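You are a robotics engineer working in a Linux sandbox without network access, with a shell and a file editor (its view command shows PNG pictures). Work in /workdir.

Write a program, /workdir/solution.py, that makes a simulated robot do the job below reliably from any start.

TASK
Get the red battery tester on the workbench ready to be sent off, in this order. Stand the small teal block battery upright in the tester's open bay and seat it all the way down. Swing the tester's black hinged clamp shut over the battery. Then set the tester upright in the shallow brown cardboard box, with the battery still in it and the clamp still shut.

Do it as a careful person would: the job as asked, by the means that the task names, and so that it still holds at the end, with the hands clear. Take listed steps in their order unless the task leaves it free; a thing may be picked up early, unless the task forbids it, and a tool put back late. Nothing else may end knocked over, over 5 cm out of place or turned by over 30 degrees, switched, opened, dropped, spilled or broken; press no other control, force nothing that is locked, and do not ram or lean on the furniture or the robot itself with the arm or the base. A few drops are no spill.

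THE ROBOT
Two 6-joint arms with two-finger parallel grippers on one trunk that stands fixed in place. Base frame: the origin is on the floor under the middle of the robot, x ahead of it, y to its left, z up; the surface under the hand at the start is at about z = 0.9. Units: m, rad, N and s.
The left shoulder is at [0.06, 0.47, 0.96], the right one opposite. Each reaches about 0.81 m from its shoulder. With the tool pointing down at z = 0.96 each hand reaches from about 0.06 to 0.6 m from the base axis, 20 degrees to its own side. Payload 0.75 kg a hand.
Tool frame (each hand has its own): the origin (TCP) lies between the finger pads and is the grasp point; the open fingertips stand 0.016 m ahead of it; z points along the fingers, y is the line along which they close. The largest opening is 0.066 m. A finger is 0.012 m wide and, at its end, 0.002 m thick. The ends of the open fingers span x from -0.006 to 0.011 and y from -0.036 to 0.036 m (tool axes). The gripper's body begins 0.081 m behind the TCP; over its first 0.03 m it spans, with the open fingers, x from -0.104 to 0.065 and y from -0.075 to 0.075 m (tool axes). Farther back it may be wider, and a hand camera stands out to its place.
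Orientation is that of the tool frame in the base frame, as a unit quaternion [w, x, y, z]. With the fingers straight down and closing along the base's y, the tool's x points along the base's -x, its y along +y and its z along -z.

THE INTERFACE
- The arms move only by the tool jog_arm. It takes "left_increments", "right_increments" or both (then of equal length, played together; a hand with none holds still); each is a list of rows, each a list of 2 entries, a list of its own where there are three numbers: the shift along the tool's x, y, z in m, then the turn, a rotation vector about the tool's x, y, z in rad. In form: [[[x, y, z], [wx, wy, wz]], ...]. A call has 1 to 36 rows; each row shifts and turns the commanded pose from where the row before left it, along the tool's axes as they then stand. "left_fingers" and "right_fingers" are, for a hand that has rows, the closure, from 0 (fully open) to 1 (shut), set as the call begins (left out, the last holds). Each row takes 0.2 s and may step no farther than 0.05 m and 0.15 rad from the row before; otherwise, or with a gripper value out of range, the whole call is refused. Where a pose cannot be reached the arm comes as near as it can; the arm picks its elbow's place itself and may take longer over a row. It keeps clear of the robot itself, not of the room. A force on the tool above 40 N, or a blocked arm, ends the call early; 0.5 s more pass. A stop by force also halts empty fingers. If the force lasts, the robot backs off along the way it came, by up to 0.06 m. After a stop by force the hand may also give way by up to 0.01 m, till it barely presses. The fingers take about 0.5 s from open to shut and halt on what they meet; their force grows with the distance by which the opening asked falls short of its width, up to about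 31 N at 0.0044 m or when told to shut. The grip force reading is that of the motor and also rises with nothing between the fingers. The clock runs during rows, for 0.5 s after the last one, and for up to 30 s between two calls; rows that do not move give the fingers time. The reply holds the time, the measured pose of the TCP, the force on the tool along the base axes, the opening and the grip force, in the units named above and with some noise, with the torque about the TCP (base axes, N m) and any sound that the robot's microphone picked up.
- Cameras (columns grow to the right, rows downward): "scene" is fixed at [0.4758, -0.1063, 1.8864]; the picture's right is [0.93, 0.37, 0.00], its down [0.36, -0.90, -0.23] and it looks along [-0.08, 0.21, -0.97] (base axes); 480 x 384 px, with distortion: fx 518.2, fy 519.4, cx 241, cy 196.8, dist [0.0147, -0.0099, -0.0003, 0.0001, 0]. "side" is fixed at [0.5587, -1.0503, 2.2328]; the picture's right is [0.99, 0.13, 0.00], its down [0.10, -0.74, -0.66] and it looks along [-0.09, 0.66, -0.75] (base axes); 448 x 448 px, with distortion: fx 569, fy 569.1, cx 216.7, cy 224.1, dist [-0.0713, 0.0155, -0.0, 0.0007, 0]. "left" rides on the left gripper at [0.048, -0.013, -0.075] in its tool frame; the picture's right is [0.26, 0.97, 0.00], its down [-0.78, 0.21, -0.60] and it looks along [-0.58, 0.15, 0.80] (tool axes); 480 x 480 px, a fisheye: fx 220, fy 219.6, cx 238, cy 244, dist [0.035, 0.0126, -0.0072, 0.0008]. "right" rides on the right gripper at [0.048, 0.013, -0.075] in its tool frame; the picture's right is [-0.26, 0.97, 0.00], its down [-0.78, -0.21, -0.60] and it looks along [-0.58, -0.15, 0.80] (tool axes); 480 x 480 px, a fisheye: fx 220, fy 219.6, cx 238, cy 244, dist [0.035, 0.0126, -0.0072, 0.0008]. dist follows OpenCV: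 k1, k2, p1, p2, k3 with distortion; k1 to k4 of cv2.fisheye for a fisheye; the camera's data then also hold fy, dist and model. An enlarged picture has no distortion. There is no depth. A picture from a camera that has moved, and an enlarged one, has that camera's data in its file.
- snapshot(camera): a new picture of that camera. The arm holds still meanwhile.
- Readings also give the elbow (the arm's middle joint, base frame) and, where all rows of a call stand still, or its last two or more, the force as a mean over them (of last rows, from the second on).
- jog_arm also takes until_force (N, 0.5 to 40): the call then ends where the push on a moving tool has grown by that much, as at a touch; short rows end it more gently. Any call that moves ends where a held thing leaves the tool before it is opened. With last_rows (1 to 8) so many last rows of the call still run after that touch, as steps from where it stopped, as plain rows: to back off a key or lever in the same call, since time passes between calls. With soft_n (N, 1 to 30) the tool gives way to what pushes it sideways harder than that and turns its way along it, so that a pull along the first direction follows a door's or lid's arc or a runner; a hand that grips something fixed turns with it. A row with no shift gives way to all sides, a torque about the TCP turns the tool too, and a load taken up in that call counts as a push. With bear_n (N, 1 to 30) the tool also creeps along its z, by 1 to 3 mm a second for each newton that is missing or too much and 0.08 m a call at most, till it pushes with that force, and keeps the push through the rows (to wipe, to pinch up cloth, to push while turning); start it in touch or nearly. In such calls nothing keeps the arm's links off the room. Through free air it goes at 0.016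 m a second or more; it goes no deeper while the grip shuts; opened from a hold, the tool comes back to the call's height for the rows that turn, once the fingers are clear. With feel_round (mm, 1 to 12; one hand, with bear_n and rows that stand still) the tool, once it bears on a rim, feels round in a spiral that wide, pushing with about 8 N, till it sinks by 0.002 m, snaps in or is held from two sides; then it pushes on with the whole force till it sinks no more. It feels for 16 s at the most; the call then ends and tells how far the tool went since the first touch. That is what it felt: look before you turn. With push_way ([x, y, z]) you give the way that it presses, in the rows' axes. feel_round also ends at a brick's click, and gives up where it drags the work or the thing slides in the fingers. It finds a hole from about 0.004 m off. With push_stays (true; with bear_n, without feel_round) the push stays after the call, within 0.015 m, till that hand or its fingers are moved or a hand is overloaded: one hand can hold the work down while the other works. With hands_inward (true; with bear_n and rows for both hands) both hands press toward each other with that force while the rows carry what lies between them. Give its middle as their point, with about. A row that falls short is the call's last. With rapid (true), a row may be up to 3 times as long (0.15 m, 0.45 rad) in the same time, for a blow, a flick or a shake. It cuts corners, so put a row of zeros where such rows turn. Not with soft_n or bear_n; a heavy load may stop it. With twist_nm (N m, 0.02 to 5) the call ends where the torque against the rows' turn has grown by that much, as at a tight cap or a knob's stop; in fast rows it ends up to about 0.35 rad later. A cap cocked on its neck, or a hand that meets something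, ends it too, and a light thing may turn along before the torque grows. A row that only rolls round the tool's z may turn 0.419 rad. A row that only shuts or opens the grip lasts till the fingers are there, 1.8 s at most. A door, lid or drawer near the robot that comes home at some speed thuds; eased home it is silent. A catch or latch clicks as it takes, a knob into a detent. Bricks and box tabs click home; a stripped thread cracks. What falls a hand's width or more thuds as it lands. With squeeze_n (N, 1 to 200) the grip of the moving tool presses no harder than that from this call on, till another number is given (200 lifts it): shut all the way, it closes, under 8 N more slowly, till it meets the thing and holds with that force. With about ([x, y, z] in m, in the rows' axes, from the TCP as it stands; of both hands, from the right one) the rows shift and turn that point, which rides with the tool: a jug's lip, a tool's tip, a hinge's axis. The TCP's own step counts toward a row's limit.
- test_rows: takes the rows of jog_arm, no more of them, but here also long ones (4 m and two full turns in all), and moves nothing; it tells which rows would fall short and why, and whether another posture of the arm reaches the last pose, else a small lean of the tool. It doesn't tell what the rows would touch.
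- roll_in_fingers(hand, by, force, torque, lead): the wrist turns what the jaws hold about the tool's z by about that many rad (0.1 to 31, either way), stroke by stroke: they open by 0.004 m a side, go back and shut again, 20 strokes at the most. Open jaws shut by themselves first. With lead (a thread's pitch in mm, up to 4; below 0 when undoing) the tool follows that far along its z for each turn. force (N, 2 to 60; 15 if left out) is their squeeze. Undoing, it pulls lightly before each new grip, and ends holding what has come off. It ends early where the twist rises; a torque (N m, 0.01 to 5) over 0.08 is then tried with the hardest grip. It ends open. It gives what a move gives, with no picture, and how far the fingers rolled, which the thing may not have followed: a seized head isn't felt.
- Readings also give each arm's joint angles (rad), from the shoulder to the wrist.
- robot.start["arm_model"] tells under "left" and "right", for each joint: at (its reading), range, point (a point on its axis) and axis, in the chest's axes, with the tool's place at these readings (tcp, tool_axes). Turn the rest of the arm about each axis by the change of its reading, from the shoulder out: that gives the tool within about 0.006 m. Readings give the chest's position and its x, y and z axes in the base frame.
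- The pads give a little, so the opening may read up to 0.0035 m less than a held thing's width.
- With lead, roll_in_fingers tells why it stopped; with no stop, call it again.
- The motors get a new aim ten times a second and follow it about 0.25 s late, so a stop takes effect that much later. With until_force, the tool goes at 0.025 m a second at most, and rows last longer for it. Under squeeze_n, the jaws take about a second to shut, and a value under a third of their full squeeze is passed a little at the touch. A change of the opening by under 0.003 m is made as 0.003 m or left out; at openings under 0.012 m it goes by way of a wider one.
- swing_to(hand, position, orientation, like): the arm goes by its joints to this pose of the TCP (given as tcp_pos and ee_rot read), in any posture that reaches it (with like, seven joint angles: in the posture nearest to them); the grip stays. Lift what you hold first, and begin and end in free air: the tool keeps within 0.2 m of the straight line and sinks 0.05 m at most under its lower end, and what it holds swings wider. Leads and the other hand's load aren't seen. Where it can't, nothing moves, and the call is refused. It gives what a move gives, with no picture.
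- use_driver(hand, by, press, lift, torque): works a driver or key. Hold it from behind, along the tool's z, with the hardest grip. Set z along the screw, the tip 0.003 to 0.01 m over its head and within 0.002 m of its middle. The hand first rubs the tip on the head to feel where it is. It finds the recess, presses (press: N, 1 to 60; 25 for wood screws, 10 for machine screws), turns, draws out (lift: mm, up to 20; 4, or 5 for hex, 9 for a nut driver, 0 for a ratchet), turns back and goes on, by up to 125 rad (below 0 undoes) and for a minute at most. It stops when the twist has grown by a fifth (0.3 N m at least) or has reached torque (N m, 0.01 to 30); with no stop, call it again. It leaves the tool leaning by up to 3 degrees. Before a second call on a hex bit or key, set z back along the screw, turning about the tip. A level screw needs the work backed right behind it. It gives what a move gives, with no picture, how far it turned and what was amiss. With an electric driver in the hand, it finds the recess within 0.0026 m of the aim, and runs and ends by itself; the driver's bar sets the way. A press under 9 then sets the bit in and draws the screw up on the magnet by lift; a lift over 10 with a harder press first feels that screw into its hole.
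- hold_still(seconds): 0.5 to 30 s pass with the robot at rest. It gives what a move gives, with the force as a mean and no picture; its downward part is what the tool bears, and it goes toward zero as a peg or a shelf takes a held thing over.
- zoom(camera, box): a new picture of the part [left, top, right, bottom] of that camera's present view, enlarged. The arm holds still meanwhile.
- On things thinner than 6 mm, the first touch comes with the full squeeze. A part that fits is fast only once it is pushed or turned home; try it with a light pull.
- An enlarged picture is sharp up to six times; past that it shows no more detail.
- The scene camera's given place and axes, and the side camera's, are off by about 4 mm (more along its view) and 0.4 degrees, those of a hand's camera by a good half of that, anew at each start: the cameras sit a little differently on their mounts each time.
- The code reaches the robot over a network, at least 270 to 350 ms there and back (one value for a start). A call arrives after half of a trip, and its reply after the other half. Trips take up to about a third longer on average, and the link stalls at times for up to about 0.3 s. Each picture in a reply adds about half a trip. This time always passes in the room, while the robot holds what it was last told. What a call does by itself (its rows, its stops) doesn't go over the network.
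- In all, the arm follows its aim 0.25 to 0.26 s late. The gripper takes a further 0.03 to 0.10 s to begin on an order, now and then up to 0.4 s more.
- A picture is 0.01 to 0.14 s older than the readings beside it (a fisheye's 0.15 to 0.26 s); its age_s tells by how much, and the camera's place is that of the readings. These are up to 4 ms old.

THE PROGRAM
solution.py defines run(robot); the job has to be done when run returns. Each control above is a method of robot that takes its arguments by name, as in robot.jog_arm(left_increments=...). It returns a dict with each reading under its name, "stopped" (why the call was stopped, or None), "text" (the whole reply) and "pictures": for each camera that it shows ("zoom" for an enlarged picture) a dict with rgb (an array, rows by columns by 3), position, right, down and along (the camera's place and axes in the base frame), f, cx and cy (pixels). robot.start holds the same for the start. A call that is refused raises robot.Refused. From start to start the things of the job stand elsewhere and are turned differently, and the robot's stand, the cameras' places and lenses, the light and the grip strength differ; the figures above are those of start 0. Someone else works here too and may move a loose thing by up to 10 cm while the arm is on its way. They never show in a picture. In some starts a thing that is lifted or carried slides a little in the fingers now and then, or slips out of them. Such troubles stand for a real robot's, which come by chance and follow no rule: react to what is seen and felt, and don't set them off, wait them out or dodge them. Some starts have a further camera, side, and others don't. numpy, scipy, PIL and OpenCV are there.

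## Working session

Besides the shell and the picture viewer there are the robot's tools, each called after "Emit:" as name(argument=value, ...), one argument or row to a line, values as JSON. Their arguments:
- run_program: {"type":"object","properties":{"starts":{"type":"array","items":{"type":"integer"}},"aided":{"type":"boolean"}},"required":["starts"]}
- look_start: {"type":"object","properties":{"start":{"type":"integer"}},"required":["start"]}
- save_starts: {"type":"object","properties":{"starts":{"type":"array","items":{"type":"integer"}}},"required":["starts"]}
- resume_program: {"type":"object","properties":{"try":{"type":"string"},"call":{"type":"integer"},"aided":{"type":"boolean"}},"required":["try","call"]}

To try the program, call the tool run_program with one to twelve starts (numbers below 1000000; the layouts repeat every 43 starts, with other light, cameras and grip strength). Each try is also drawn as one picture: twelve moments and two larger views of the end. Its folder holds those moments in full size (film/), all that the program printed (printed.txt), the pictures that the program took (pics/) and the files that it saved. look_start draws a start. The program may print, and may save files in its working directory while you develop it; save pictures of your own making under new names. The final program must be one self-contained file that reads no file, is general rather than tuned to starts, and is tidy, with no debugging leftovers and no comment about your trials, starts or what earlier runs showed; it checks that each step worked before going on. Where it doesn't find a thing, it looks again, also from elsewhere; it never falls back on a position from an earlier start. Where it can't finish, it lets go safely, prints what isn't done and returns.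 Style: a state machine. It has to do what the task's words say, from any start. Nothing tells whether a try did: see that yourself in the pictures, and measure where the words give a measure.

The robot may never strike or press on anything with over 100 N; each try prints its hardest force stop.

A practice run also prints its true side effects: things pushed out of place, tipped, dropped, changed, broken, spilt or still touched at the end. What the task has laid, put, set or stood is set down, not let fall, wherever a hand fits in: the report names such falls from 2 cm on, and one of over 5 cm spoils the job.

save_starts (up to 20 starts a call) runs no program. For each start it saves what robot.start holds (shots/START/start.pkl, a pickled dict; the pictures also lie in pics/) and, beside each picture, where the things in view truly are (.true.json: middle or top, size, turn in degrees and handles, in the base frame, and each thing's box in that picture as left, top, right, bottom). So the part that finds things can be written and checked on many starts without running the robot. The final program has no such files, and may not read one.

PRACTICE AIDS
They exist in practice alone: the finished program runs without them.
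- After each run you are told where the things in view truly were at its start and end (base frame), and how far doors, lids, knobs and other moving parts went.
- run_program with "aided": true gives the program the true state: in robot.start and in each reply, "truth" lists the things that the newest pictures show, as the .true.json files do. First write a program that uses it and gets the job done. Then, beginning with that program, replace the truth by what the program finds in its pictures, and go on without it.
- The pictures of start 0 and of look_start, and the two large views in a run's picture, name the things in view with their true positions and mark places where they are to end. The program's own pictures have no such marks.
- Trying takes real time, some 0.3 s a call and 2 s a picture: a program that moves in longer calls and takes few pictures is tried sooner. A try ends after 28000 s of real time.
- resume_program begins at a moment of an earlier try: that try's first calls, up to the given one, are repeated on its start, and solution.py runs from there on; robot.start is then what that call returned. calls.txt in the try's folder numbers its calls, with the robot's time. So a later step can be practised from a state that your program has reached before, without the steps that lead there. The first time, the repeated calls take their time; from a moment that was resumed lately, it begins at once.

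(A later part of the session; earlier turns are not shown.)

View /workdir/pics/a.png

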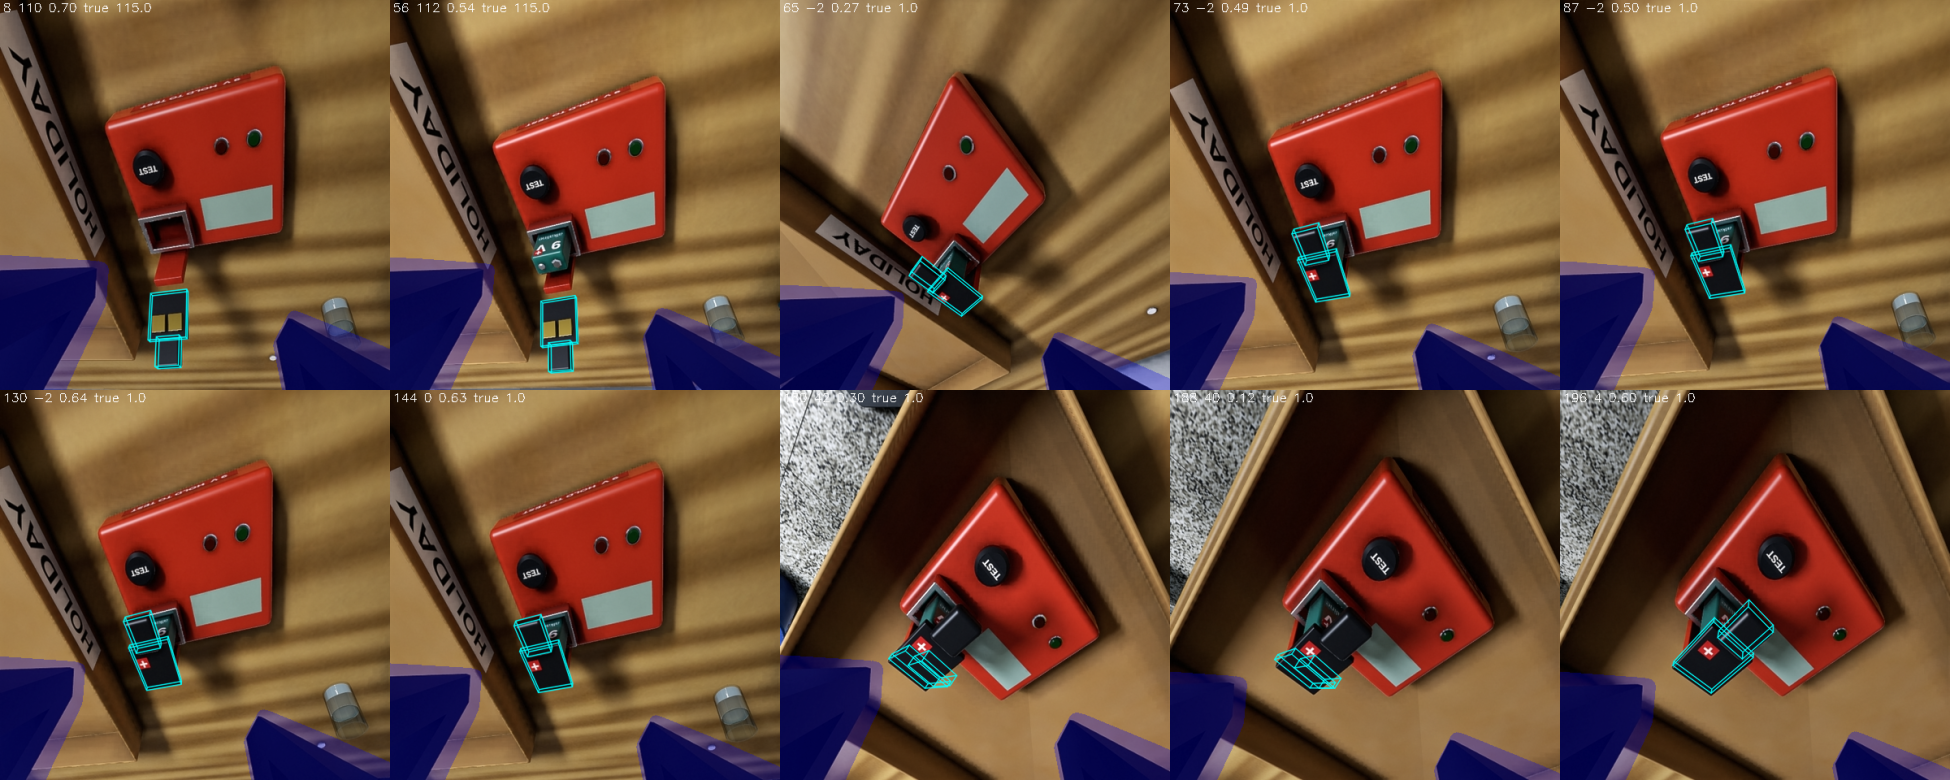

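```bash
cd /workdir && wc -l src/*.py dev/*.py && cat mk.sh && cat src/a_geom.py
```

```text
   151 src/a_geom.py
   414 src/b_pic.py
   191 src/c_arm.py
   322 src/d_plan.py
   396 src/e_job.py
    14 dev/a6.py
    56 dev/base.py
    33 dev/cal1.py
    26 dev/cal2.py
    40 dev/common.py
    79 dev/dbg.py
    21 dev/e1.py
    15 dev/e2.py
    37 dev/e3.py
    25 dev/e4.py
    22 dev/e5.py
    14 dev/e6.py
    90 dev/fit.py
    34 dev/p1.py
     5 dev/sight.py
    18 dev/t1.py
    19 dev/t2.py
    27 dev/t3.py
    18 dev/t4.py
    25 dev/tri.py
    16 dev/v2.py
    17 dev/v3.py
    12 dev/v4.py
     7 dev/v5.py
     7 dev/v6.py
     8 dev/v7.py
    18 dev/v8.py
    11 dev/v9.py
  2188 total
#!/bin/sh
cd /workdir
if [ "$1" = final ]; then cat src/[a-e]_*.py > solution.py; else cat src/[a-e]_*.py dev/dbg.py > solution.py; fi
python3 -m py_compile solution.py && echo built
import enum
import functools
import itertools

import cv2
import numpy as np
from scipy.ndimage import map_coordinates
from scipy.spatial.transform import Rotation

MM = 1e-3
DEG = np.pi / 180
EYE = np.eye(3)
UP = EYE[2]
HERE = np.eye(4)
BENCH = 0.9


# ---------------------------------------------------------------- geometry

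def rot(vector):
    return Rotation.from_rotvec(vector).as_matrix()


def rot_vector(matrix):
    return Rotation.from_matrix(matrix).as_rotvec()


def rot_z(angle):
    return rot(UP * angle)


def pose(matrix=EYE, point=(0, 0, 0)):
    out = np.eye(4)
    out[:3, :3], out[:3, 3] = matrix, point
    return out


def flat_pose(x, y, yaw, z=BENCH):
    return pose(rot_z(yaw), (x, y, z))


def inverse(T):
    return pose(T[:3, :3].T, -T[:3, :3].T @ T[:3, 3])


def apply(T, points):
    return np.asarray(points, float) @ T[:3, :3].T + T[:3, 3]


def shifted(T, vector):
    return pose(T[:3, :3], T[:3, 3] + vector)


def yaw_of(T):
    return np.arctan2(T[1, 0], T[0, 0])


def lean_of(T):
    return np.arccos(np.clip(T[2, 2], -1, 1))


def wrap(angle, period=2 * np.pi):
    return (angle + period / 2) % period - period / 2


def unit(vectors):
    return vectors / (np.linalg.norm(vectors, axis=-1, keepdims=True) + 1e-12)


def dot(a, b):
    return (a * b).sum(-1)


def gap_between(A, B):
    """Distance and angle between two poses."""
    return np.linalg.norm(A[:3, 3] - B[:3, 3]), np.linalg.norm(rot_vector(A[:3, :3].T @ B[:3, :3]))


def block(x0, x1, y0, y1, z0, z1):
    """A cuboid, given in millimetres, as its lowest and highest corner."""
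    return np.array([[x0, y0, z0], [x1, y1, z1]]) * MM


def corners(cuboid):
    return np.array(list(itertools.product(*cuboid.T)))


def grown(cuboid, margin):
    return cuboid + np.array([[-margin], [margin]])


def tool_axes(heading, tilt):
    """Fingers down, leaning by tilt towards heading; the hand camera looks that way too."""
    return rot_z(heading) @ rot([0, -tilt, 0]) @ np.diag([-1.0, 1.0, -1.0])


# ---------------------------------------------------------------- shapes
# Tester frame: origin under the middle of the case, y towards the clamp's post.
# Battery frame: origin under its foot. In both, the plus mark lies towards x.
# A solid is a pose together with a cuboid.

CASE = block(-60, 60, -50, 50, 0, 30)
COLLAR = block(13.8, 54.2, 8.9, 41.1, 30, 43.8)
BAY = block(18, 50, 13, 37, 30, 43.8)
POST = block(22, 46, 43.1, 49.6, 28, 79.5)
DISPLAY = block(-51.8, 3.6, 8.9, 35.3, 30, 30.6)
BUTTON = block(25, 43, -31, -13, 30, 42)
SEAT = np.array([34, 25, 30]) * MM
HINGE = np.array([34, 53, 85]) * MM
CLAMP_OPEN = 115 * DEG
CLAMP_PLATE = block(-15.5, 15.5, -42, -1, -4, 0)
CLAMP_TAB = block(-9.5, 9.5, -63.5, -39, -2, 4.5)
BATTERY = block(-13, 13, -8.5, 8.5, 0, 45)
PLUS_LABEL = block(4, 10.5, -8.7, 8.7, 37, 43.5)
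TERMINAL = np.array([6.4, 0, 47.5]) * MM
BATTERY_RESTS = [HERE, pose(rot([np.pi / 2, 0, 0]), (0, BATTERY[1, 2] / 2, BATTERY[1, 1])),
                 pose(rot([0, np.pi / 2, 0]), (-BATTERY[1, 2] / 2, 0, BATTERY[1, 0]))]
BOX = block(-210, 210, -140, 140, 0, 60)
BOX_WALL, BOX_FLOOR = 3 * MM, 4 * MM
WIDEST = 66 * MM
TIP = np.array([3, 0, 16]) * MM
FINGER_SECTIONS = np.array([[16, -3, 9, 0, 2], [-9, -10, 16, 1, 12], [-34, -19, 22, 2, 23],
                            [-54, -25, 32, 3, 26], [-75, -19, 22, 4, 26]]) * MM


def clamp_frame(angle):
    return pose(rot([-angle, 0, 0]), HINGE)


def clamp_solids(angle, T=HERE):
    return [(T @ clamp_frame(angle), part) for part in (CLAMP_PLATE, CLAMP_TAB)]


def tester_solids(T, clamp):
    return [(T, part) for part in (CASE, COLLAR, POST, BUTTON)] + clamp_solids(clamp, T)


def box_solids(T):
    walls = []
    for axis, side in itertools.product((0, 1), (0, 1)):
        wall = BOX.copy()
        wall[1 - side, axis] = BOX[side, axis] + BOX_WALL * (1 - 2 * side)
        walls.append((T, wall))
    return walls


def finger_slices(opening):
    """The corners of the fingers' cross-sections in the tool frame: finger, section, corner."""
    return np.array([[[[x, side * (opening / 2 + y), z] for x in (x0, x1) for y in (y0, y1)]
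                      for z, x0, x1, y0, y1 in FINGER_SECTIONS] for side in (-1, 1)])
```

```bash
cd /workdir && cat src/b_pic.py
```

```text
# ---------------------------------------------------------------- pictures

class Picture:
    """One picture with its lens; place is the camera's pose in the base frame as far as it is known."""

    def __init__(self, data):
        self.rgb = np.asarray(data["rgb"]).astype(np.float32)
        self.focus = np.array([data["f"], data.get("fy", data["f"])], float)
        self.centre = np.array([data["cx"], data["cy"]], float)
        self.fisheye = data.get("model") == "fisheye"
        self.dist = np.array(data.get("dist", np.zeros(5)), float)
        axes = np.array([data["right"], data["down"], data["along"]], float).T
        self.place = pose(Rotation.from_matrix(axes).as_matrix(), data["position"])
        self.size = np.array(self.rgb.shape[1::-1])
        self.smooth = cv2.GaussianBlur(self.rgb, (0, 0), 0.8)
        self.clear = np.ones(self.rgb.shape[:2], np.uint8)
        self.on_hand = False

    def project(self, points):
        """Pixels of points given in the camera's frame."""
        k = self.dist
        if self.fisheye:
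            radius = np.linalg.norm(points[..., :2], axis=-1, keepdims=True) + 1e-12
            angle = np.minimum(np.arctan2(radius, points[..., 2:]), 1.6)
            plane = points[..., :2] / radius * angle * np.polyval([*k[3::-1], 1], angle ** 2)
        else:
            plane = points[..., :2] / np.maximum(points[..., 2:], 1e-3)
            square = np.minimum((plane ** 2).sum(-1, keepdims=True), 1.5)
            plane = plane * (1 + k[0] * square + k[1] * square ** 2)
        return plane * self.focus + self.centre

    def pixels(self, points):
        """Pixels of points given in the base frame."""
        return self.project(apply(inverse(self.place), points))

    def sample(self, image, pixels, outside=0.0):
        return map_coordinates(image, [pixels[..., 1], pixels[..., 0]], order=1, cval=outside)

    def cover(self, points, margin=0, mask=None):
        """Marks the convex hull of these points of the camera's frame as hiding what is behind."""
        hull = cv2.convexHull(np.clip(self.project(points), -5000, 5000).astype(np.int32))
        mask = self.clear if mask is None else mask
        cv2.fillConvexPoly(mask, hull, 0)
        if margin:
            cv2.polylines(mask, [hull], True, 0, 2 * margin)

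    def cover_fingers(self, mount, opening):
        self.on_hand = True
        for finger in apply(inverse(mount), finger_slices(opening)):
            for near, far in zip(finger[:-1], finger[1:]):
                self.cover(np.vstack([near, far]), int(0.02 * self.focus[0]))

    def top_view(self, image, middle, half, cell, z):
        """The image laid on the level plane at height z; rows follow y and columns x."""
        steps = np.arange(-round(half / cell), round(half / cell) + 1) * cell
        x, y = np.meshgrid(middle[0] + steps, middle[1] + steps)
        where = self.pixels(np.stack([x, y, np.full_like(x, z)], -1)).astype(np.float32)
        return cv2.remap(image.astype(np.float32), where[..., 0], where[..., 1], cv2.INTER_LINEAR), x, y

    def chroma(self):
        """Green against red and blue against green; neither changes much with the light."""
        r, g, b = np.moveaxis(np.log(self.smooth + 6), -1, 0)
        return g - r, b - g

    def red(self):
        green, blue = self.chroma()
        return (green < -0.7) & (blue > 0.45 * green - 0.1)

    def teal(self):
        green, blue = self.chroma()
        return (green > 0.15) & (blue < np.minimum(0.06, 0.6 * green - 0.24))

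    def brown(self):
        green, blue = self.chroma()
        return (green > -0.62) & (green < -0.1) & (blue < -0.27)

    def channels(self):
        """Pictures in which the case, the display, the bay's rim, the battery and the clamp stand out."""
        r, g, b = np.moveaxis(self.smooth, -1, 0)
        return [r - 1.5 * g, g - 0.3 * r, b, g - r - 0.8 * np.maximum(b - g, 0), -25 * np.log(r + g + 20)]


RED, PALE, SILVER, TEAL, DARK = range(5)
BLACK = -25 * np.log(125)
WORK_MIDDLE = (0.55, 0.17)


# ---------------------------------------------------------------- fitting shapes to edges
# An edge sample is a row: point, direction of the edge, outward direction, channel.

def edge_samples(start, along, length, outward, channel, spacing):
    count = max(2, int(length / spacing))
    points = start + np.outer((np.arange(count) + 0.5) / count * length, along)
    return np.c_[points, np.tile(np.r_[along, outward, channel], (count, 1))]


def outline(cuboid, radius, eye, channel, spacing=3 * MM):
    """The outline of a cuboid with rounded edges as seen from eye."""
    low, high = grown(cuboid, -radius)
    rows = [np.zeros((0, 10))]
    for a, side_b, side_c, turn in itertools.product(range(3), (-1, 1), (-1, 1), (-1, 1)):
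        b, c = (a + 1) % 3, (a + 2) % 3
        start = np.where(EYE[b] * side_b + EYE[c] * side_c > 0, high, low)
        ray = (start - eye) * (1 - EYE[a])
        ratio = min(1.0, radius / (np.linalg.norm(ray) + 1e-9))
        normal = turn * np.cross(EYE[a], unit(ray)) * np.sqrt(1 - ratio ** 2) - unit(ray) * ratio
        if normal[b] * side_b > 0 and normal[c] * side_c > 0:
            rows.append(edge_samples(start + normal * radius, EYE[a], high[a] - low[a], normal, channel, spacing))
    return np.vstack(rows)


def top_edges(cuboid, channel, way=1, spacing=2 * MM):
    rows = []
    for a, side in itertools.product((0, 1), (0, 1)):
        start = cuboid[1].copy()
        start[a], start[1 - a] = cuboid[0, a] + MM, cuboid[side, 1 - a]
        length = cuboid[1, a] - cuboid[0, a] - 2 * MM
        rows.append(edge_samples(start, EYE[a], length, EYE[1 - a] * (2 * side - 1) * way, channel, spacing))
    return np.vstack(rows)


def crosses(points, ends, solids):
    """Which of the segments from points to ends pass through one of the solids."""
    hit = np.zeros(len(points), bool)
    for T, (low, high) in solids:
        starts = apply(inverse(T), points)
        rays = apply(inverse(T), ends) - starts + 1e-12
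        a, b = (low - starts) / rays, (high - starts) / rays
        enter, leave = np.minimum(a, b).max(1), np.maximum(a, b).min(1)
        hit |= (leave > np.maximum(enter, 2 * MM / np.linalg.norm(rays, axis=1))) & (enter < 1)
    return hit


def unhidden(rows, eye, in_front, behind=()):
    points = rows[:, :3]
    return rows[~crosses(points, eye, in_front) & ~crosses(points, 2 * points - eye, behind)]


def tester_edges(eye, in_front=()):
    post, collar, button = ([(HERE, part)] for part in (POST, grown(COLLAR, -0.4 * MM), BUTTON))
    return unhidden(np.vstack([
        unhidden(outline(CASE, 5 * MM, eye, RED), eye, (), post + collar + button),
        unhidden(outline(POST, 0.5 * MM, eye, RED), eye, (), [(HERE, grown(CASE, MM))] + collar),
        unhidden(top_edges(DISPLAY, PALE), eye, post + collar),
        unhidden(top_edges(COLLAR, SILVER), eye, post),
        unhidden(top_edges(BAY, SILVER, -1), eye, post)]), eye, in_front)


def battery_edges(eye, in_front=()):
    return unhidden(outline(BATTERY, 1.5 * MM, eye, TEAL, 1.5 * MM), eye, in_front)


def match_edges(picture, channels, seen, edges, reach):
    """Looks across each visible edge for the step in its channel: edges, pixels, normals, strengths."""
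    at = picture.project(apply(seen, edges[:, :3]))
    keep = picture.sample(picture.clear, at) > 0.5
    edges, at = edges[keep], at[keep]
    along = unit(picture.project(apply(seen, edges[:, :3] + 1e-4 * edges[:, 3:6])) - at)
    outward = picture.project(apply(seen, edges[:, :3] + 1e-4 * edges[:, 6:9])) - at
    normal = np.c_[-along[:, 1], along[:, 0]]
    normal *= np.sign((normal * outward).sum(1))[:, None]
    offsets = np.arange(-reach - 1, reach + 1.01, 0.5)
    grid = (at[:, None, None] + normal[:, None, None] * offsets[:, None, None]
            + along[:, None, None] * np.array([[-1.5], [0], [1.5]]))
    profile = np.zeros(grid.shape[:2])
    for index, channel in enumerate(channels):
        own = edges[:, 9] == index
        profile[own] = picture.sample(channel, grid[own], np.nan).mean(2)
    offsets = offsets[1:-1]
    drop = np.nan_to_num(profile[:, :-2] - profile[:, 2:])
    best = np.argmax(drop * np.exp(-0.5 * (offsets / reach) ** 2), 1)
    strength = drop[np.arange(len(edges)), best]
    weight = np.clip(drop - 0.6 * strength[:, None], 0, None) * (abs(offsets - offsets[best, None]) <= 2.5)
    found = (weight * offsets).sum(1) / (weight.sum(1) + 1e-9)
    return edges, at + normal * found[:, None], normal, strength


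class Fit:
    """A shape's pose in the camera's frame, with the number and share of its visible edges that agree."""

    def __init__(self, picture, start, edges_from, spread, reaches=(12, 8, 5, 3, 3), pivot=np.zeros(3)):
        channels = picture.channels()
        self.picture, self.share, self.count = picture, 0.0, 0
        self.seen = start
        state = np.zeros(6)

        def moved(x):
            return start @ pose(rot(x[3:]), x[:3] + pivot - rot(x[3:]) @ pivot)

        for reach in reaches:
            edges = edges_from(inverse(self.seen)[:3, 3])
            edges, found, normal, strength = match_edges(picture, channels, self.seen, edges, reach)
            usable = strength > 2.5
            if usable.sum() < 12:
                self.share, self.count = 0.0, 0
                return

            def miss(x):
                return ((picture.project(apply(moved(x), edges[:, :3])) - found) * normal).sum(1)

            for _ in range(4):
                residual = miss(state)
                slope = np.array([miss(state + d) - residual for d in np.eye(6) * 1e-5]).T / 1e-5
                weight = usable / (1 + (residual / (reach / 5)) ** 2) / max(4.0, reach)
                normal_matrix = slope.T @ (slope * weight[:, None]) + np.diag(spread ** -2.0)
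                state = state - np.linalg.solve(normal_matrix, slope.T @ (weight * residual) + state / spread ** 2)
            self.seen = moved(state)
            agree = usable & (abs(miss(state)) < 1.3)
            self.share, self.count = agree.mean(), agree.sum()
            self.doubt = np.sqrt(np.diag(np.linalg.inv(normal_matrix)))

    @property
    def pose(self):
        return self.picture.place @ self.seen


def spread_for(picture):
    """How far a thing that stands on the bench may seem to be off a first guess in this picture."""
    if picture.on_hand:
        return np.array([20 * MM, 20 * MM, 15 * MM, 5 * DEG, 5 * DEG, 10 * DEG])
    return np.array([20 * MM, 20 * MM, 2 * MM, 0.5 * DEG, 0.5 * DEG, 10 * DEG])


def blobs(mask, x, y, cell):
    """Area and middle of each patch of a mask over a top view, largest first."""
    count, labels = cv2.connectedComponents(mask.astype(np.uint8))
    found = [((labels == i).sum() * cell ** 2, np.array([x[labels == i].mean(), y[labels == i].mean()]))
             for i in range(1, count)]
    return sorted(found, key=lambda item: -item[0])


def match_silhouette(picture, mask, middle, parts, level, yaws, half, cell, scales=(0.92, 1.0, 1.08)):
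    """Slides the shape's parts, each painted with its value, over the top view; gives the best poses."""
    evidence = np.where(mask, 1.0, -1.0) * picture.clear
    view, x, y = picture.top_view(evidence, middle, 1.6 * half, cell, BENCH + level)
    eye = picture.place[:3, 3] - [*middle, BENCH]
    size, found = round(half / cell), []
    for yaw, scale in itertools.product(yaws, scales if picture.on_hand else (1.0,)):
        canvas = np.zeros((2 * size + 1, 2 * size + 1), np.float32)
        for points, value in parts:
            points = points @ rot_z(yaw).T
            flat = eye[:2] + (points[:, :2] - eye[:2]) * (eye[2] - level) / np.maximum(eye[2] - points[:, 2:], 0.02)
            hull = cv2.convexHull(np.round((flat * scale / cell + size) * 16).astype(np.int32))
            cv2.fillConvexPoly(canvas, hull, value, shift=4)
        score = cv2.matchTemplate(view, canvas, cv2.TM_CCORR)
        row, column = np.add(np.unravel_index(score.argmax(), score.shape), size)
        spot = np.array([x[row, column], y[row, column], BENCH + level])
        spot = picture.place[:3, 3] + (spot - picture.place[:3, 3]) / scale
        found.append((score.max() / abs(canvas).sum(), flat_pose(*spot[:2], yaw, spot[2] - level)))
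    return [T for _, T in sorted(found, key=lambda item: -item[0])]


def reaches_for(picture, point, most):
    """Ever narrower search widths in pixels, beginning with what this length measures at the point."""
    pixels = most * picture.focus[0] / np.linalg.norm(point - picture.place[:3, 3])
    return np.clip(pixels * np.array([1, 0.75, 0.5, 0.3, 0.2, 0.1, 0.1]), 3, 28)


def fit_tester(picture, guess, in_front=(), spread=None, most=9 * MM):
    return Fit(picture, inverse(picture.place) @ guess, lambda eye: tester_edges(eye, in_front),
               spread_for(picture) if spread is None else spread, reaches_for(picture, guess[:3, 3], most))


def fit_battery(picture, guess, in_front=(), spread=(15, 15, 4, 2, 2, 10), most=7 * MM):
    """spread tells how far the guess may be off, in millimetres and degrees along the bench's axes."""
    spread = np.abs(np.reshape(spread, (2, 3)) @ abs(guess[:3, :3])) * [[MM], [DEG]]
    return Fit(picture, inverse(picture.place) @ guess, lambda eye: battery_edges(eye, in_front),
               spread.ravel(), reaches_for(picture, guess[:3, 3], most), BATTERY.mean(0))


# ---------------------------------------------------------------- finding the things

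def on_bench(x, y):
    return (x > 0.28) & (x < 0.83) & (y < 0.6)


def search_tester(picture, in_front=(), level=0.0):
    """Finds the tester anywhere on the bench in this picture; gives its best fit, or None."""
    view, x, y = picture.top_view(picture.red() * picture.clear, WORK_MIDDLE, 0.5, 3 * MM, BENCH + CASE[1, 2])
    mask = cv2.morphologyEx((view > 0.5).astype(np.uint8), cv2.MORPH_CLOSE, np.ones((5, 5)))
    patches = blobs(mask * on_bench(x, y), x, y, 3 * MM)
    if not patches or patches[0][0] < 15e-4:
        return None
    ring = corners(CASE + [[-0.012, -0.012, 0], [0.012, 0.012, 0]])
    parts = [(ring, -0.5), (corners(CASE), 0.5), (corners(DISPLAY), -1.5), (corners(BUTTON), -1.5),
             (corners(COLLAR)[1::2], -0.7), (corners(POST), 0.7)]
    guesses = match_silhouette(picture, picture.red(), patches[0][1], parts, CASE[1, 2],
                               np.arange(0, 360, 6) * DEG, 0.12, 2 * MM)
    other = next(T for T in guesses if abs(wrap(yaw_of(T) - yaw_of(guesses[0]))) > 30 * DEG)
    return max((fit_tester(picture, T, in_front) for T in guesses[:4] + [other]), key=lambda fit: fit.share)


def clamp_angle(picture, seen):
    """The angle at which the clamp's dark outline best fits the picture, and the share of it that does."""
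    dark, scores = picture.channels()[DARK], []
    angles = np.arange(-4, 121, 2) * DEG
    for angle in angles:
        T = seen @ clamp_frame(angle)
        eye, parts = inverse(T)[:3, 3], [(HERE, grown(part, -0.5 * MM)) for part in (CLAMP_PLATE, CLAMP_TAB)]
        edges = np.vstack([unhidden(outline(CLAMP_PLATE, MM, eye, DARK), eye, parts[1:], parts[1:]),
                           unhidden(outline(CLAMP_TAB, 2 * MM, eye, DARK, 1.5 * MM), eye, parts[:1], parts[:1])])
        inner, outer = (picture.project(apply(T, edges[:, :3] + way * 1.5 * MM * edges[:, 6:9])) for way in (-1, 1))
        clear = picture.sample(picture.clear, inner) * picture.sample(picture.clear, outer) > 0.5
        inner, outer = picture.sample(dark, inner[clear]), picture.sample(dark, outer[clear])
        agree = np.clip((inner - outer) / 20, -1, 1) - (inner < BLACK)
        scores.append(agree.sum() / max(clear.sum(), 0.5 * len(edges)))
    return angles[np.argmax(scores)], max(scores)


def battery_spots(pictures):
    """The places on the bench that look most like the battery, the likeliest first."""
    score, cell = 0.0, 3 * MM
    for picture in pictures:
        view, x, y = picture.top_view(picture.teal() * picture.clear, WORK_MIDDLE, 0.45, cell, BENCH + 24 * MM)
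        score = score + np.clip(cv2.GaussianBlur(view, (0, 0), 4) - 2 * cv2.GaussianBlur(view, (0, 0), 14), 0, 0.3)
    score = cv2.GaussianBlur(score, (0, 0), 3) * on_bench(x, y)
    peaks = (score == cv2.dilate(score, np.ones((17, 17)))) & (score > 0.02)
    return np.c_[x[peaks], y[peaks]][np.argsort(-score[peaks])]


def search_battery(picture, middle, floor=0.0):
    """Finds the battery near this place in a close picture, standing or lying; gives its best fit."""
    mask = cv2.morphologyEx(picture.teal().astype(np.uint8), cv2.MORPH_CLOSE, np.ones((25, 25)))
    fits = []
    for rest in BATTERY_RESTS:
        rest = shifted(rest, floor * UP)
        parts = [(apply(rest, corners(grown(BATTERY, 5 * MM))), -0.5), (apply(rest, corners(BATTERY)), 1.0)]
        guesses = match_silhouette(picture, mask, middle, parts, floor + 15 * MM, np.arange(0, 180, 7.5) * DEG,
                                   0.07, MM, (1.0,))
        other = next(T for T in guesses if abs(wrap(yaw_of(T) - yaw_of(guesses[0]), np.pi)) > 30 * DEG)
        fits += [fit_battery(picture, T @ rest) for T in (guesses[0], other)]
    return max(fits, key=lambda fit: fit.share * min(fit.count, 30))


def marked_way_round(fit):
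    """Of the four poses that share the battery's outline, the one that its marks agree with, and its lead."""
    picture, middle = fit.picture, BATTERY.mean(0)
    red, teal, brown = (mask.astype(np.float32) for mask in (picture.red(), picture.teal(), picture.brown()))
    label = np.array(list(itertools.product(*(np.linspace(*PLUS_LABEL[:, a], n) for a, n in enumerate((6, 2, 6))))))
    circle = rot(np.outer(np.arange(16) * np.pi / 8, UP))[:, 0]
    found = []
    for turn in (np.zeros(3), *(np.pi * EYE)):
        seen = fit.seen @ pose(rot(turn), middle - rot(turn) @ middle)

        def share(mask, points):
            shown = unhidden(points, inverse(seen)[:3, 3], [(HERE, grown(BATTERY, -0.1 * MM))])
            at = picture.project(apply(seen, shown))
            return (picture.sample(mask, at) * picture.sample(picture.clear, at)).sum() / len(points)

        metal = [[share(1 - np.maximum(teal, brown), TERMINAL * [side, 1, 1] + radius * MM * circle)
                  for radius in (1.5, 3.4)] for side in (1, -1)]
        found.append((3 * share(red, label) + (metal[0][0] + metal[1][0] + metal[1][1] - metal[0][1]) / 2, seen))
    found.sort(key=lambda item: -item[0])
    return picture.place @ found[0][1], found[0][0] - found[1][0]


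def search_box(pictures):
    """Finds the box by the sharp lines of its rim and foot with plain brown inside; gives its pose and score."""
    cell, middle, layers = 2.5 * MM, np.array([0.55, -0.05]), 0.0
    for picture, level in itertools.product(pictures, (BOX[1, 2], BOX_FLOOR)):
        def view(image):
            return picture.top_view(image, middle, 0.52, cell, BENCH + level)[0]

        known = cv2.erode(view(picture.clear), np.ones((7, 7)))
        brown = view(picture.brown())
        dark = view(picture.channels()[DARK])
        fine = dark - cv2.GaussianBlur(dark, (0, 0), 2.0)
        slope = cv2.Sobel(fine, -1, 1, 0) / 4 + 1j * cv2.Sobel(fine, -1, 0, 1) / 4
        lines = slope ** 2 / (abs(slope) ** 2 + 4) * known * cv2.blur(brown, (5, 5)) * (1.0 if level > 0.03 else 0.6)
        plain = known * brown * (0.25 - np.minimum(abs(cv2.GaussianBlur(dark, (0, 0), 1.5)
                                                       - cv2.GaussianBlur(dark, (0, 0), 6)) / 3, 0.6))
        layers = layers + np.dstack([lines.real, lines.imag, plain]).astype(np.float32)
    size, (long, short) = len(layers), np.round(BOX[1, :2] / cell - 0.6).astype(int)
    layers = cv2.GaussianBlur(layers, (0, 0), 1.0)
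    best, found = -np.inf, None
    for yaw in np.arange(0, 180, 1.0) * DEG:
        turned = cv2.warpAffine(layers, cv2.getRotationMatrix2D((size // 2, size // 2), yaw / DEG, 1), (size, size))
        across = turned[..., 0] * np.cos(2 * yaw) + turned[..., 1] * np.sin(2 * yaw)
        ends = cv2.blur(np.maximum(across, 0), (1, 2 * short + 1))
        sides = cv2.blur(np.maximum(-across, 0), (2 * long + 1, 1))
        score = sum(np.roll(ends, way * long, 1) + np.roll(sides, way * short, 0) for way in (-1, 1)) / 4
        score = (score + cv2.blur(turned[..., 2], (2 * long - 15, 2 * short - 15)))[short:-short, long:-long]
        if score.max() > best:
            row, column = np.add(np.unravel_index(score.argmax(), score.shape), (short, long)) - size // 2
            best, found = score.max(), flat_pose(*(middle + rot_z(yaw)[:2, :2] @ [column * cell, row * cell]), yaw)
    return found, best / len(pictures)


def find_obstacles(pictures, known):
    """Upright blocks around whatever else stands on the bench: what is not brown from any side."""
    cell, masks = 4 * MM, []
    for picture in pictures:
        clear = picture.clear.copy()
        for T, cuboid in known:
            picture.cover(apply(inverse(picture.place) @ T, corners(grown(cuboid, 6 * MM))), mask=clear)
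        masks.append((clear, cv2.erode((picture.brown() * clear).astype(np.uint8), np.ones((3, 3)))))
    height, standing = 0.0, True
    for level in np.arange(1, 11) * 0.012:
        views = [[picture.top_view(mask, WORK_MIDDLE, 0.45, cell, BENCH + level) for mask in pair]
                 for picture, pair in zip(pictures, masks)]
        x, y = views[0][0][1:]
        clear, brown = (np.sum([view[index][0] > 0.5 for view in views], 0) for index in (0, 1))
        standing = standing & (clear >= 2) & (brown == 0) & on_bench(x - 0.04, y) & on_bench(x, y)
        height = height + 0.012 * standing
    solids = []
    for low, high in ((0.02, 0.048), (0.055, 0.12)):
        count, labels = cv2.connectedComponents((height > low).astype(np.uint8))
        for own in (labels == index for index in range(1, count)):
            if own.sum() >= 6:
                middle, size, angle = cv2.minAreaRect(np.c_[x[own], y[own]].astype(np.float32))
                top = np.array([*(np.array(size) / 2 + cell), min(height[own].max(), high) + 0.006])
                solids.append((flat_pose(*middle, angle * DEG), np.array([top * [-1, -1, 0], top])))
    return solids
```

```bash
cd /workdir && cat src/c_arm.py
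```

```text
# ---------------------------------------------------------------- the arm

class Trouble(Exception):
    """A step did not work."""


class Reach:
    """Closed-form joint angles of the left arm, elbow up, for telling what it reaches."""

    def __init__(self, start):
        model = start["arm_model"]["left"]
        chest = pose(np.array(start["chest axes"], float).T, start["chest position"])
        self.shoulder, elbow, wrist, tcp = apply(chest, [model["point"][i] for i in (1, 3, 5)] + [model["tcp"]])
        self.upper, self.lower, self.hand = np.linalg.norm([elbow - self.shoulder, wrist - elbow, tcp - wrist], axis=1)
        used = [0, 1, 3, 4, 5, 6]
        self.limits = np.array(model["range"], float)[used]
        self.limits[3] = np.clip(self.limits[3], -1.6, 1.6)
        self.limits[4, 0] = 0.25
        self.zero = np.zeros(6)
        now = self.joints(chest @ pose(np.array(model["tool_axes"], float).T, model["tcp"]))[0]
        self.zero[1:3] = (np.array(model["at"], float)[used] - now)[1:3]

    def bearing(self, point):
        return np.arctan2(point[..., 1] - self.shoulder[1], point[..., 0] - self.shoulder[0])

    def distance(self, point):
        return np.linalg.norm(point[..., :2] - self.shoulder[:2], axis=-1)

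    def joints(self, T):
        """Joint angles for one or many poses, and how much farther the wrist could go from the shoulder."""
        x, y, z, tcp = np.moveaxis(T[..., :3, :], -1, 0)
        wrist = tcp - self.hand * z
        bearing, out, high = self.bearing(wrist), self.distance(wrist), wrist[..., 2] - self.shoulder[2]
        span, a, b = np.hypot(out, high), self.upper, self.lower
        bend = np.arccos(np.clip((span ** 2 - a ** 2 - b ** 2) / (2 * a * b), -1, 1))
        rise = np.arctan2(high, out) + np.arctan2(b * np.sin(bend), a + b * np.cos(bend))
        c, s = np.cos(bearing), np.sin(bearing)
        forearm = np.stack([c * np.cos(rise - bend), s * np.cos(rise - bend), np.sin(rise - bend)], -1)
        level, axis = np.stack([-s, c, 0 * c], -1), unit(np.cross(forearm, z))
        twist = np.arctan2(dot(np.cross(axis, level), forearm), dot(level, axis))
        pitch = np.arccos(np.clip(dot(forearm, z), -1, 1))
        roll = np.arctan2(-dot(axis, x), dot(axis, y))
        return np.stack([-bearing, -rise, bend, twist, pitch, roll], -1) + self.zero, a + b - span

    def tool(self, angles):
        """The tool's pose at these joint angles."""
        swing, drop, bend, twist, pitch, roll = angles - self.zero
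        upper = rot_z(-swing) @ rot([0, drop, 0])
        lower = upper @ rot([0, bend, 0])
        axes = lower @ rot([-twist, 0, 0]) @ rot([0, pitch + np.pi / 2, 0]) @ rot_z(-roll)
        return pose(axes, self.shoulder + self.upper * upper[:, 0] + self.lower * lower[:, 0] + self.hand * axes[:, 2])

    def room(self, T):
        """How much is left before a limit, in metres; a joint counts with 0.15 m for each radian."""
        angles, stretch = self.joints(T)
        spare = np.minimum(angles - self.limits[:, 0], self.limits[:, 1] - angles)
        return np.minimum(stretch, 0.15 * spare.min(-1))

    def path(self, A, B, step, turn):
        """Poses on a straight line from A to B; the tool rolls the way round that its joint allows."""
        flip = np.diag([-1.0, 1.0, -1.0])
        ends = np.array([np.r_[T[:3, 3], Rotation.from_matrix(T[:3, :3] @ flip).as_euler("ZXY")] for T in (A, B)])
        roll = self.joints(B)[0][5] - self.joints(A)[0][5] + self.bearing(B[:3, 3]) - self.bearing(A[:3, 3])
        change = ends[1] - ends[0]
        change[3] = roll + wrap(change[3] - roll)
        count = int(max(np.linalg.norm(change[:3]) / step, np.linalg.norm(change[3:]) / turn)) + 1
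        states = ends[0] + np.outer(np.arange(1, count + 1) / count, change)
        axes = Rotation.from_euler("ZXY", states[:, 3:]).as_matrix() @ flip
        return [pose(matrix, state[:3]) for matrix, state in zip(axes, states)]


class Hand:
    """The left hand. Its poses are true ones: the readings plus the error that the cameras have shown."""

    SLACK = np.array([0.004, 0.035, 0.016, 0.003, 0.006, 0.004])

    def __init__(self, robot):
        self.robot, self.reply = robot, robot.start
        self.reach = Reach(robot.start)
        self.aim, self.side = self.reading, np.full(6, 0.5)
        self.skew, self.offset = np.zeros(3), np.zeros(3)
        self.lens = Picture(robot.start["pictures"]["left"])
        self.mount = inverse(self.reading) @ self.lens.place

    @property
    def reading(self):
        w, x, y, z = self.reply["left_ee_rot"]
        return pose(Rotation.from_quat([x, y, z, w]).as_matrix(), self.reply["left_tcp_pos"])

    @property
    def pose(self):
        return self.corrected(self.reading)

    @property
    def opening(self):
        return self.reply["left_opening"]

    def corrected(self, T, way=1):
        """True poses from read ones, or the other way round."""
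        out = np.array(T, float).reshape(-1, 4, 4)
        error = rot(np.outer(self.reach.bearing(out[:, :3, 3]), UP)) @ self.skew
        out[:, :3, :3] = rot(way * error) @ out[:, :3, :3]
        out[:, :3, 3] += way * self.offset
        return out.reshape(np.shape(T))

    def room(self, T):
        return self.reach.room(self.corrected(T, -1))

    def correct_by(self, picture, seen, true):
        """Corrects the hand's pose so that a thing seen in its newest picture has this true pose."""
        fix = rot_vector(true[:3, :3] @ (picture.place @ seen)[:3, :3].T)
        self.skew = self.skew + rot_z(-self.reach.bearing(self.reading[:3, 3])) @ fix
        self.offset = self.offset + true[:3, 3] - (self.pose @ self.mount @ seen)[:3, 3]
        picture.place = self.pose @ self.mount

    def level_by(self, picture, seen, floor):
        """Corrects the hand's lean and height from a thing that stands level at this height."""
        thing = picture.place @ seen
        fix = rot(np.cross(thing[:3, 2], UP))
        spot = self.pose[:3, 3] + fix @ (thing[:3, 3] - self.pose[:3, 3])
        self.correct_by(picture, seen, flat_pose(*spot[:2], yaw_of(fix @ thing[:3, :3]), floor))

    def play(self, aims, opening=None):
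        """Sends the commanded pose through these poses, given as the motors read them."""
        options = {} if opening is None else {"left_fingers": float(np.clip(1 - opening / WIDEST, 0, 1))}
        rows = []
        for T in aims:
            distance, angle = gap_between(self.aim, T)
            count = int(max(distance / 0.048, angle / 0.145)) + 1
            for part in self.reach.path(self.aim, T, distance / (count - 0.01), 1) if count > 1 else [T]:
                step, self.aim = inverse(self.aim) @ part, part
                rows.append([step[:3, 3].tolist(), rot_vector(step[:3, :3]).tolist()])
        for first in range(0, len(rows), 36):
            self.reply = self.robot.jog_arm(left_increments=rows[first:first + 36], **options)
            if self.reply["stopped"] or "out of reach" in self.reply["text"]:
                self.aim = self.reading
                raise Trouble(f"the arm stopped short ({self.reply['stopped'] or 'out of reach'})")

    def move(self, *targets, step=0.03, opening=None):
        """Goes through the targets in straight lines and eases to a halt.

        Friction makes each joint trail its aim, so the aim jumps across that slack where a joint turns back.
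        """
        poses = [self.reading]
        for T in self.corrected(targets, -1):
            poses += self.reach.path(poses[-1], T, step, 0.11)
        if gap_between(*poses[-2:])[0] > 6 * MM:
            last = self.reach.path(*poses[-2:], gap_between(*poses[-2:])[0] / 5.99, 1)
            poses[-1:] = last[2], last[4], last[-1]
        wanted = self.reach.joints(np.array(poses))[0]
        lead = self.reach.joints(self.aim)[0] - wanted[0] - self.side * self.SLACK
        aims = []
        for before, angles in zip(wanted, wanted[1:]):
            self.side = np.clip(self.side + (angles - before) / 0.004, 0, 1)
            aims.append(self.reach.tool(angles + lead + self.side * self.SLACK))
        self.play(aims, opening)

    def is_at(self, target, within):
        """Whether the hand is at the target; it may be off twice as far in height as sideways."""
        return (np.linalg.norm((self.pose - target)[:3, 3] * [1, 1, 0.5]) < within
                and gap_between(self.pose, target)[1] < 1.2 * DEG + 5 * within)

    def settle(self, target, within=1.5 * MM, tries=5):
        for _ in range(tries):
            if self.is_at(target, within):
                break
            self.move(target, step=0.01)
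        return self.is_at(target, 2 * within)

    def grip(self, opening):
        self.play([self.aim] * 4, opening)

    def look(self, points=None):
        """A picture from the hand's camera: the whole view, or enlarged around these points."""
        if points is None:
            data = self.robot.snapshot(camera="left")["pictures"]["left"]
        else:
            at = self.lens.project(apply(inverse(self.pose @ self.mount), points))
            data = self.robot.zoom(camera="left", box=frame_around(at, self.lens.size, 45, 140))["pictures"]["zoom"]
        picture = Picture(data)
        picture.place, picture.reading = self.pose @ self.mount, self.reading
        picture.cover_fingers(self.mount, self.opening)
        return picture


def frame_around(pixels, size, least, most):
    middle = (pixels.min(0) + pixels.max(0)) / 2
    half = np.clip(np.ptp(pixels, axis=0).max() / 2 + 12, least, most)
    middle = np.clip(middle, half, size - half)
    return [int(v) for v in (*(middle - half), *(middle + half))]
```

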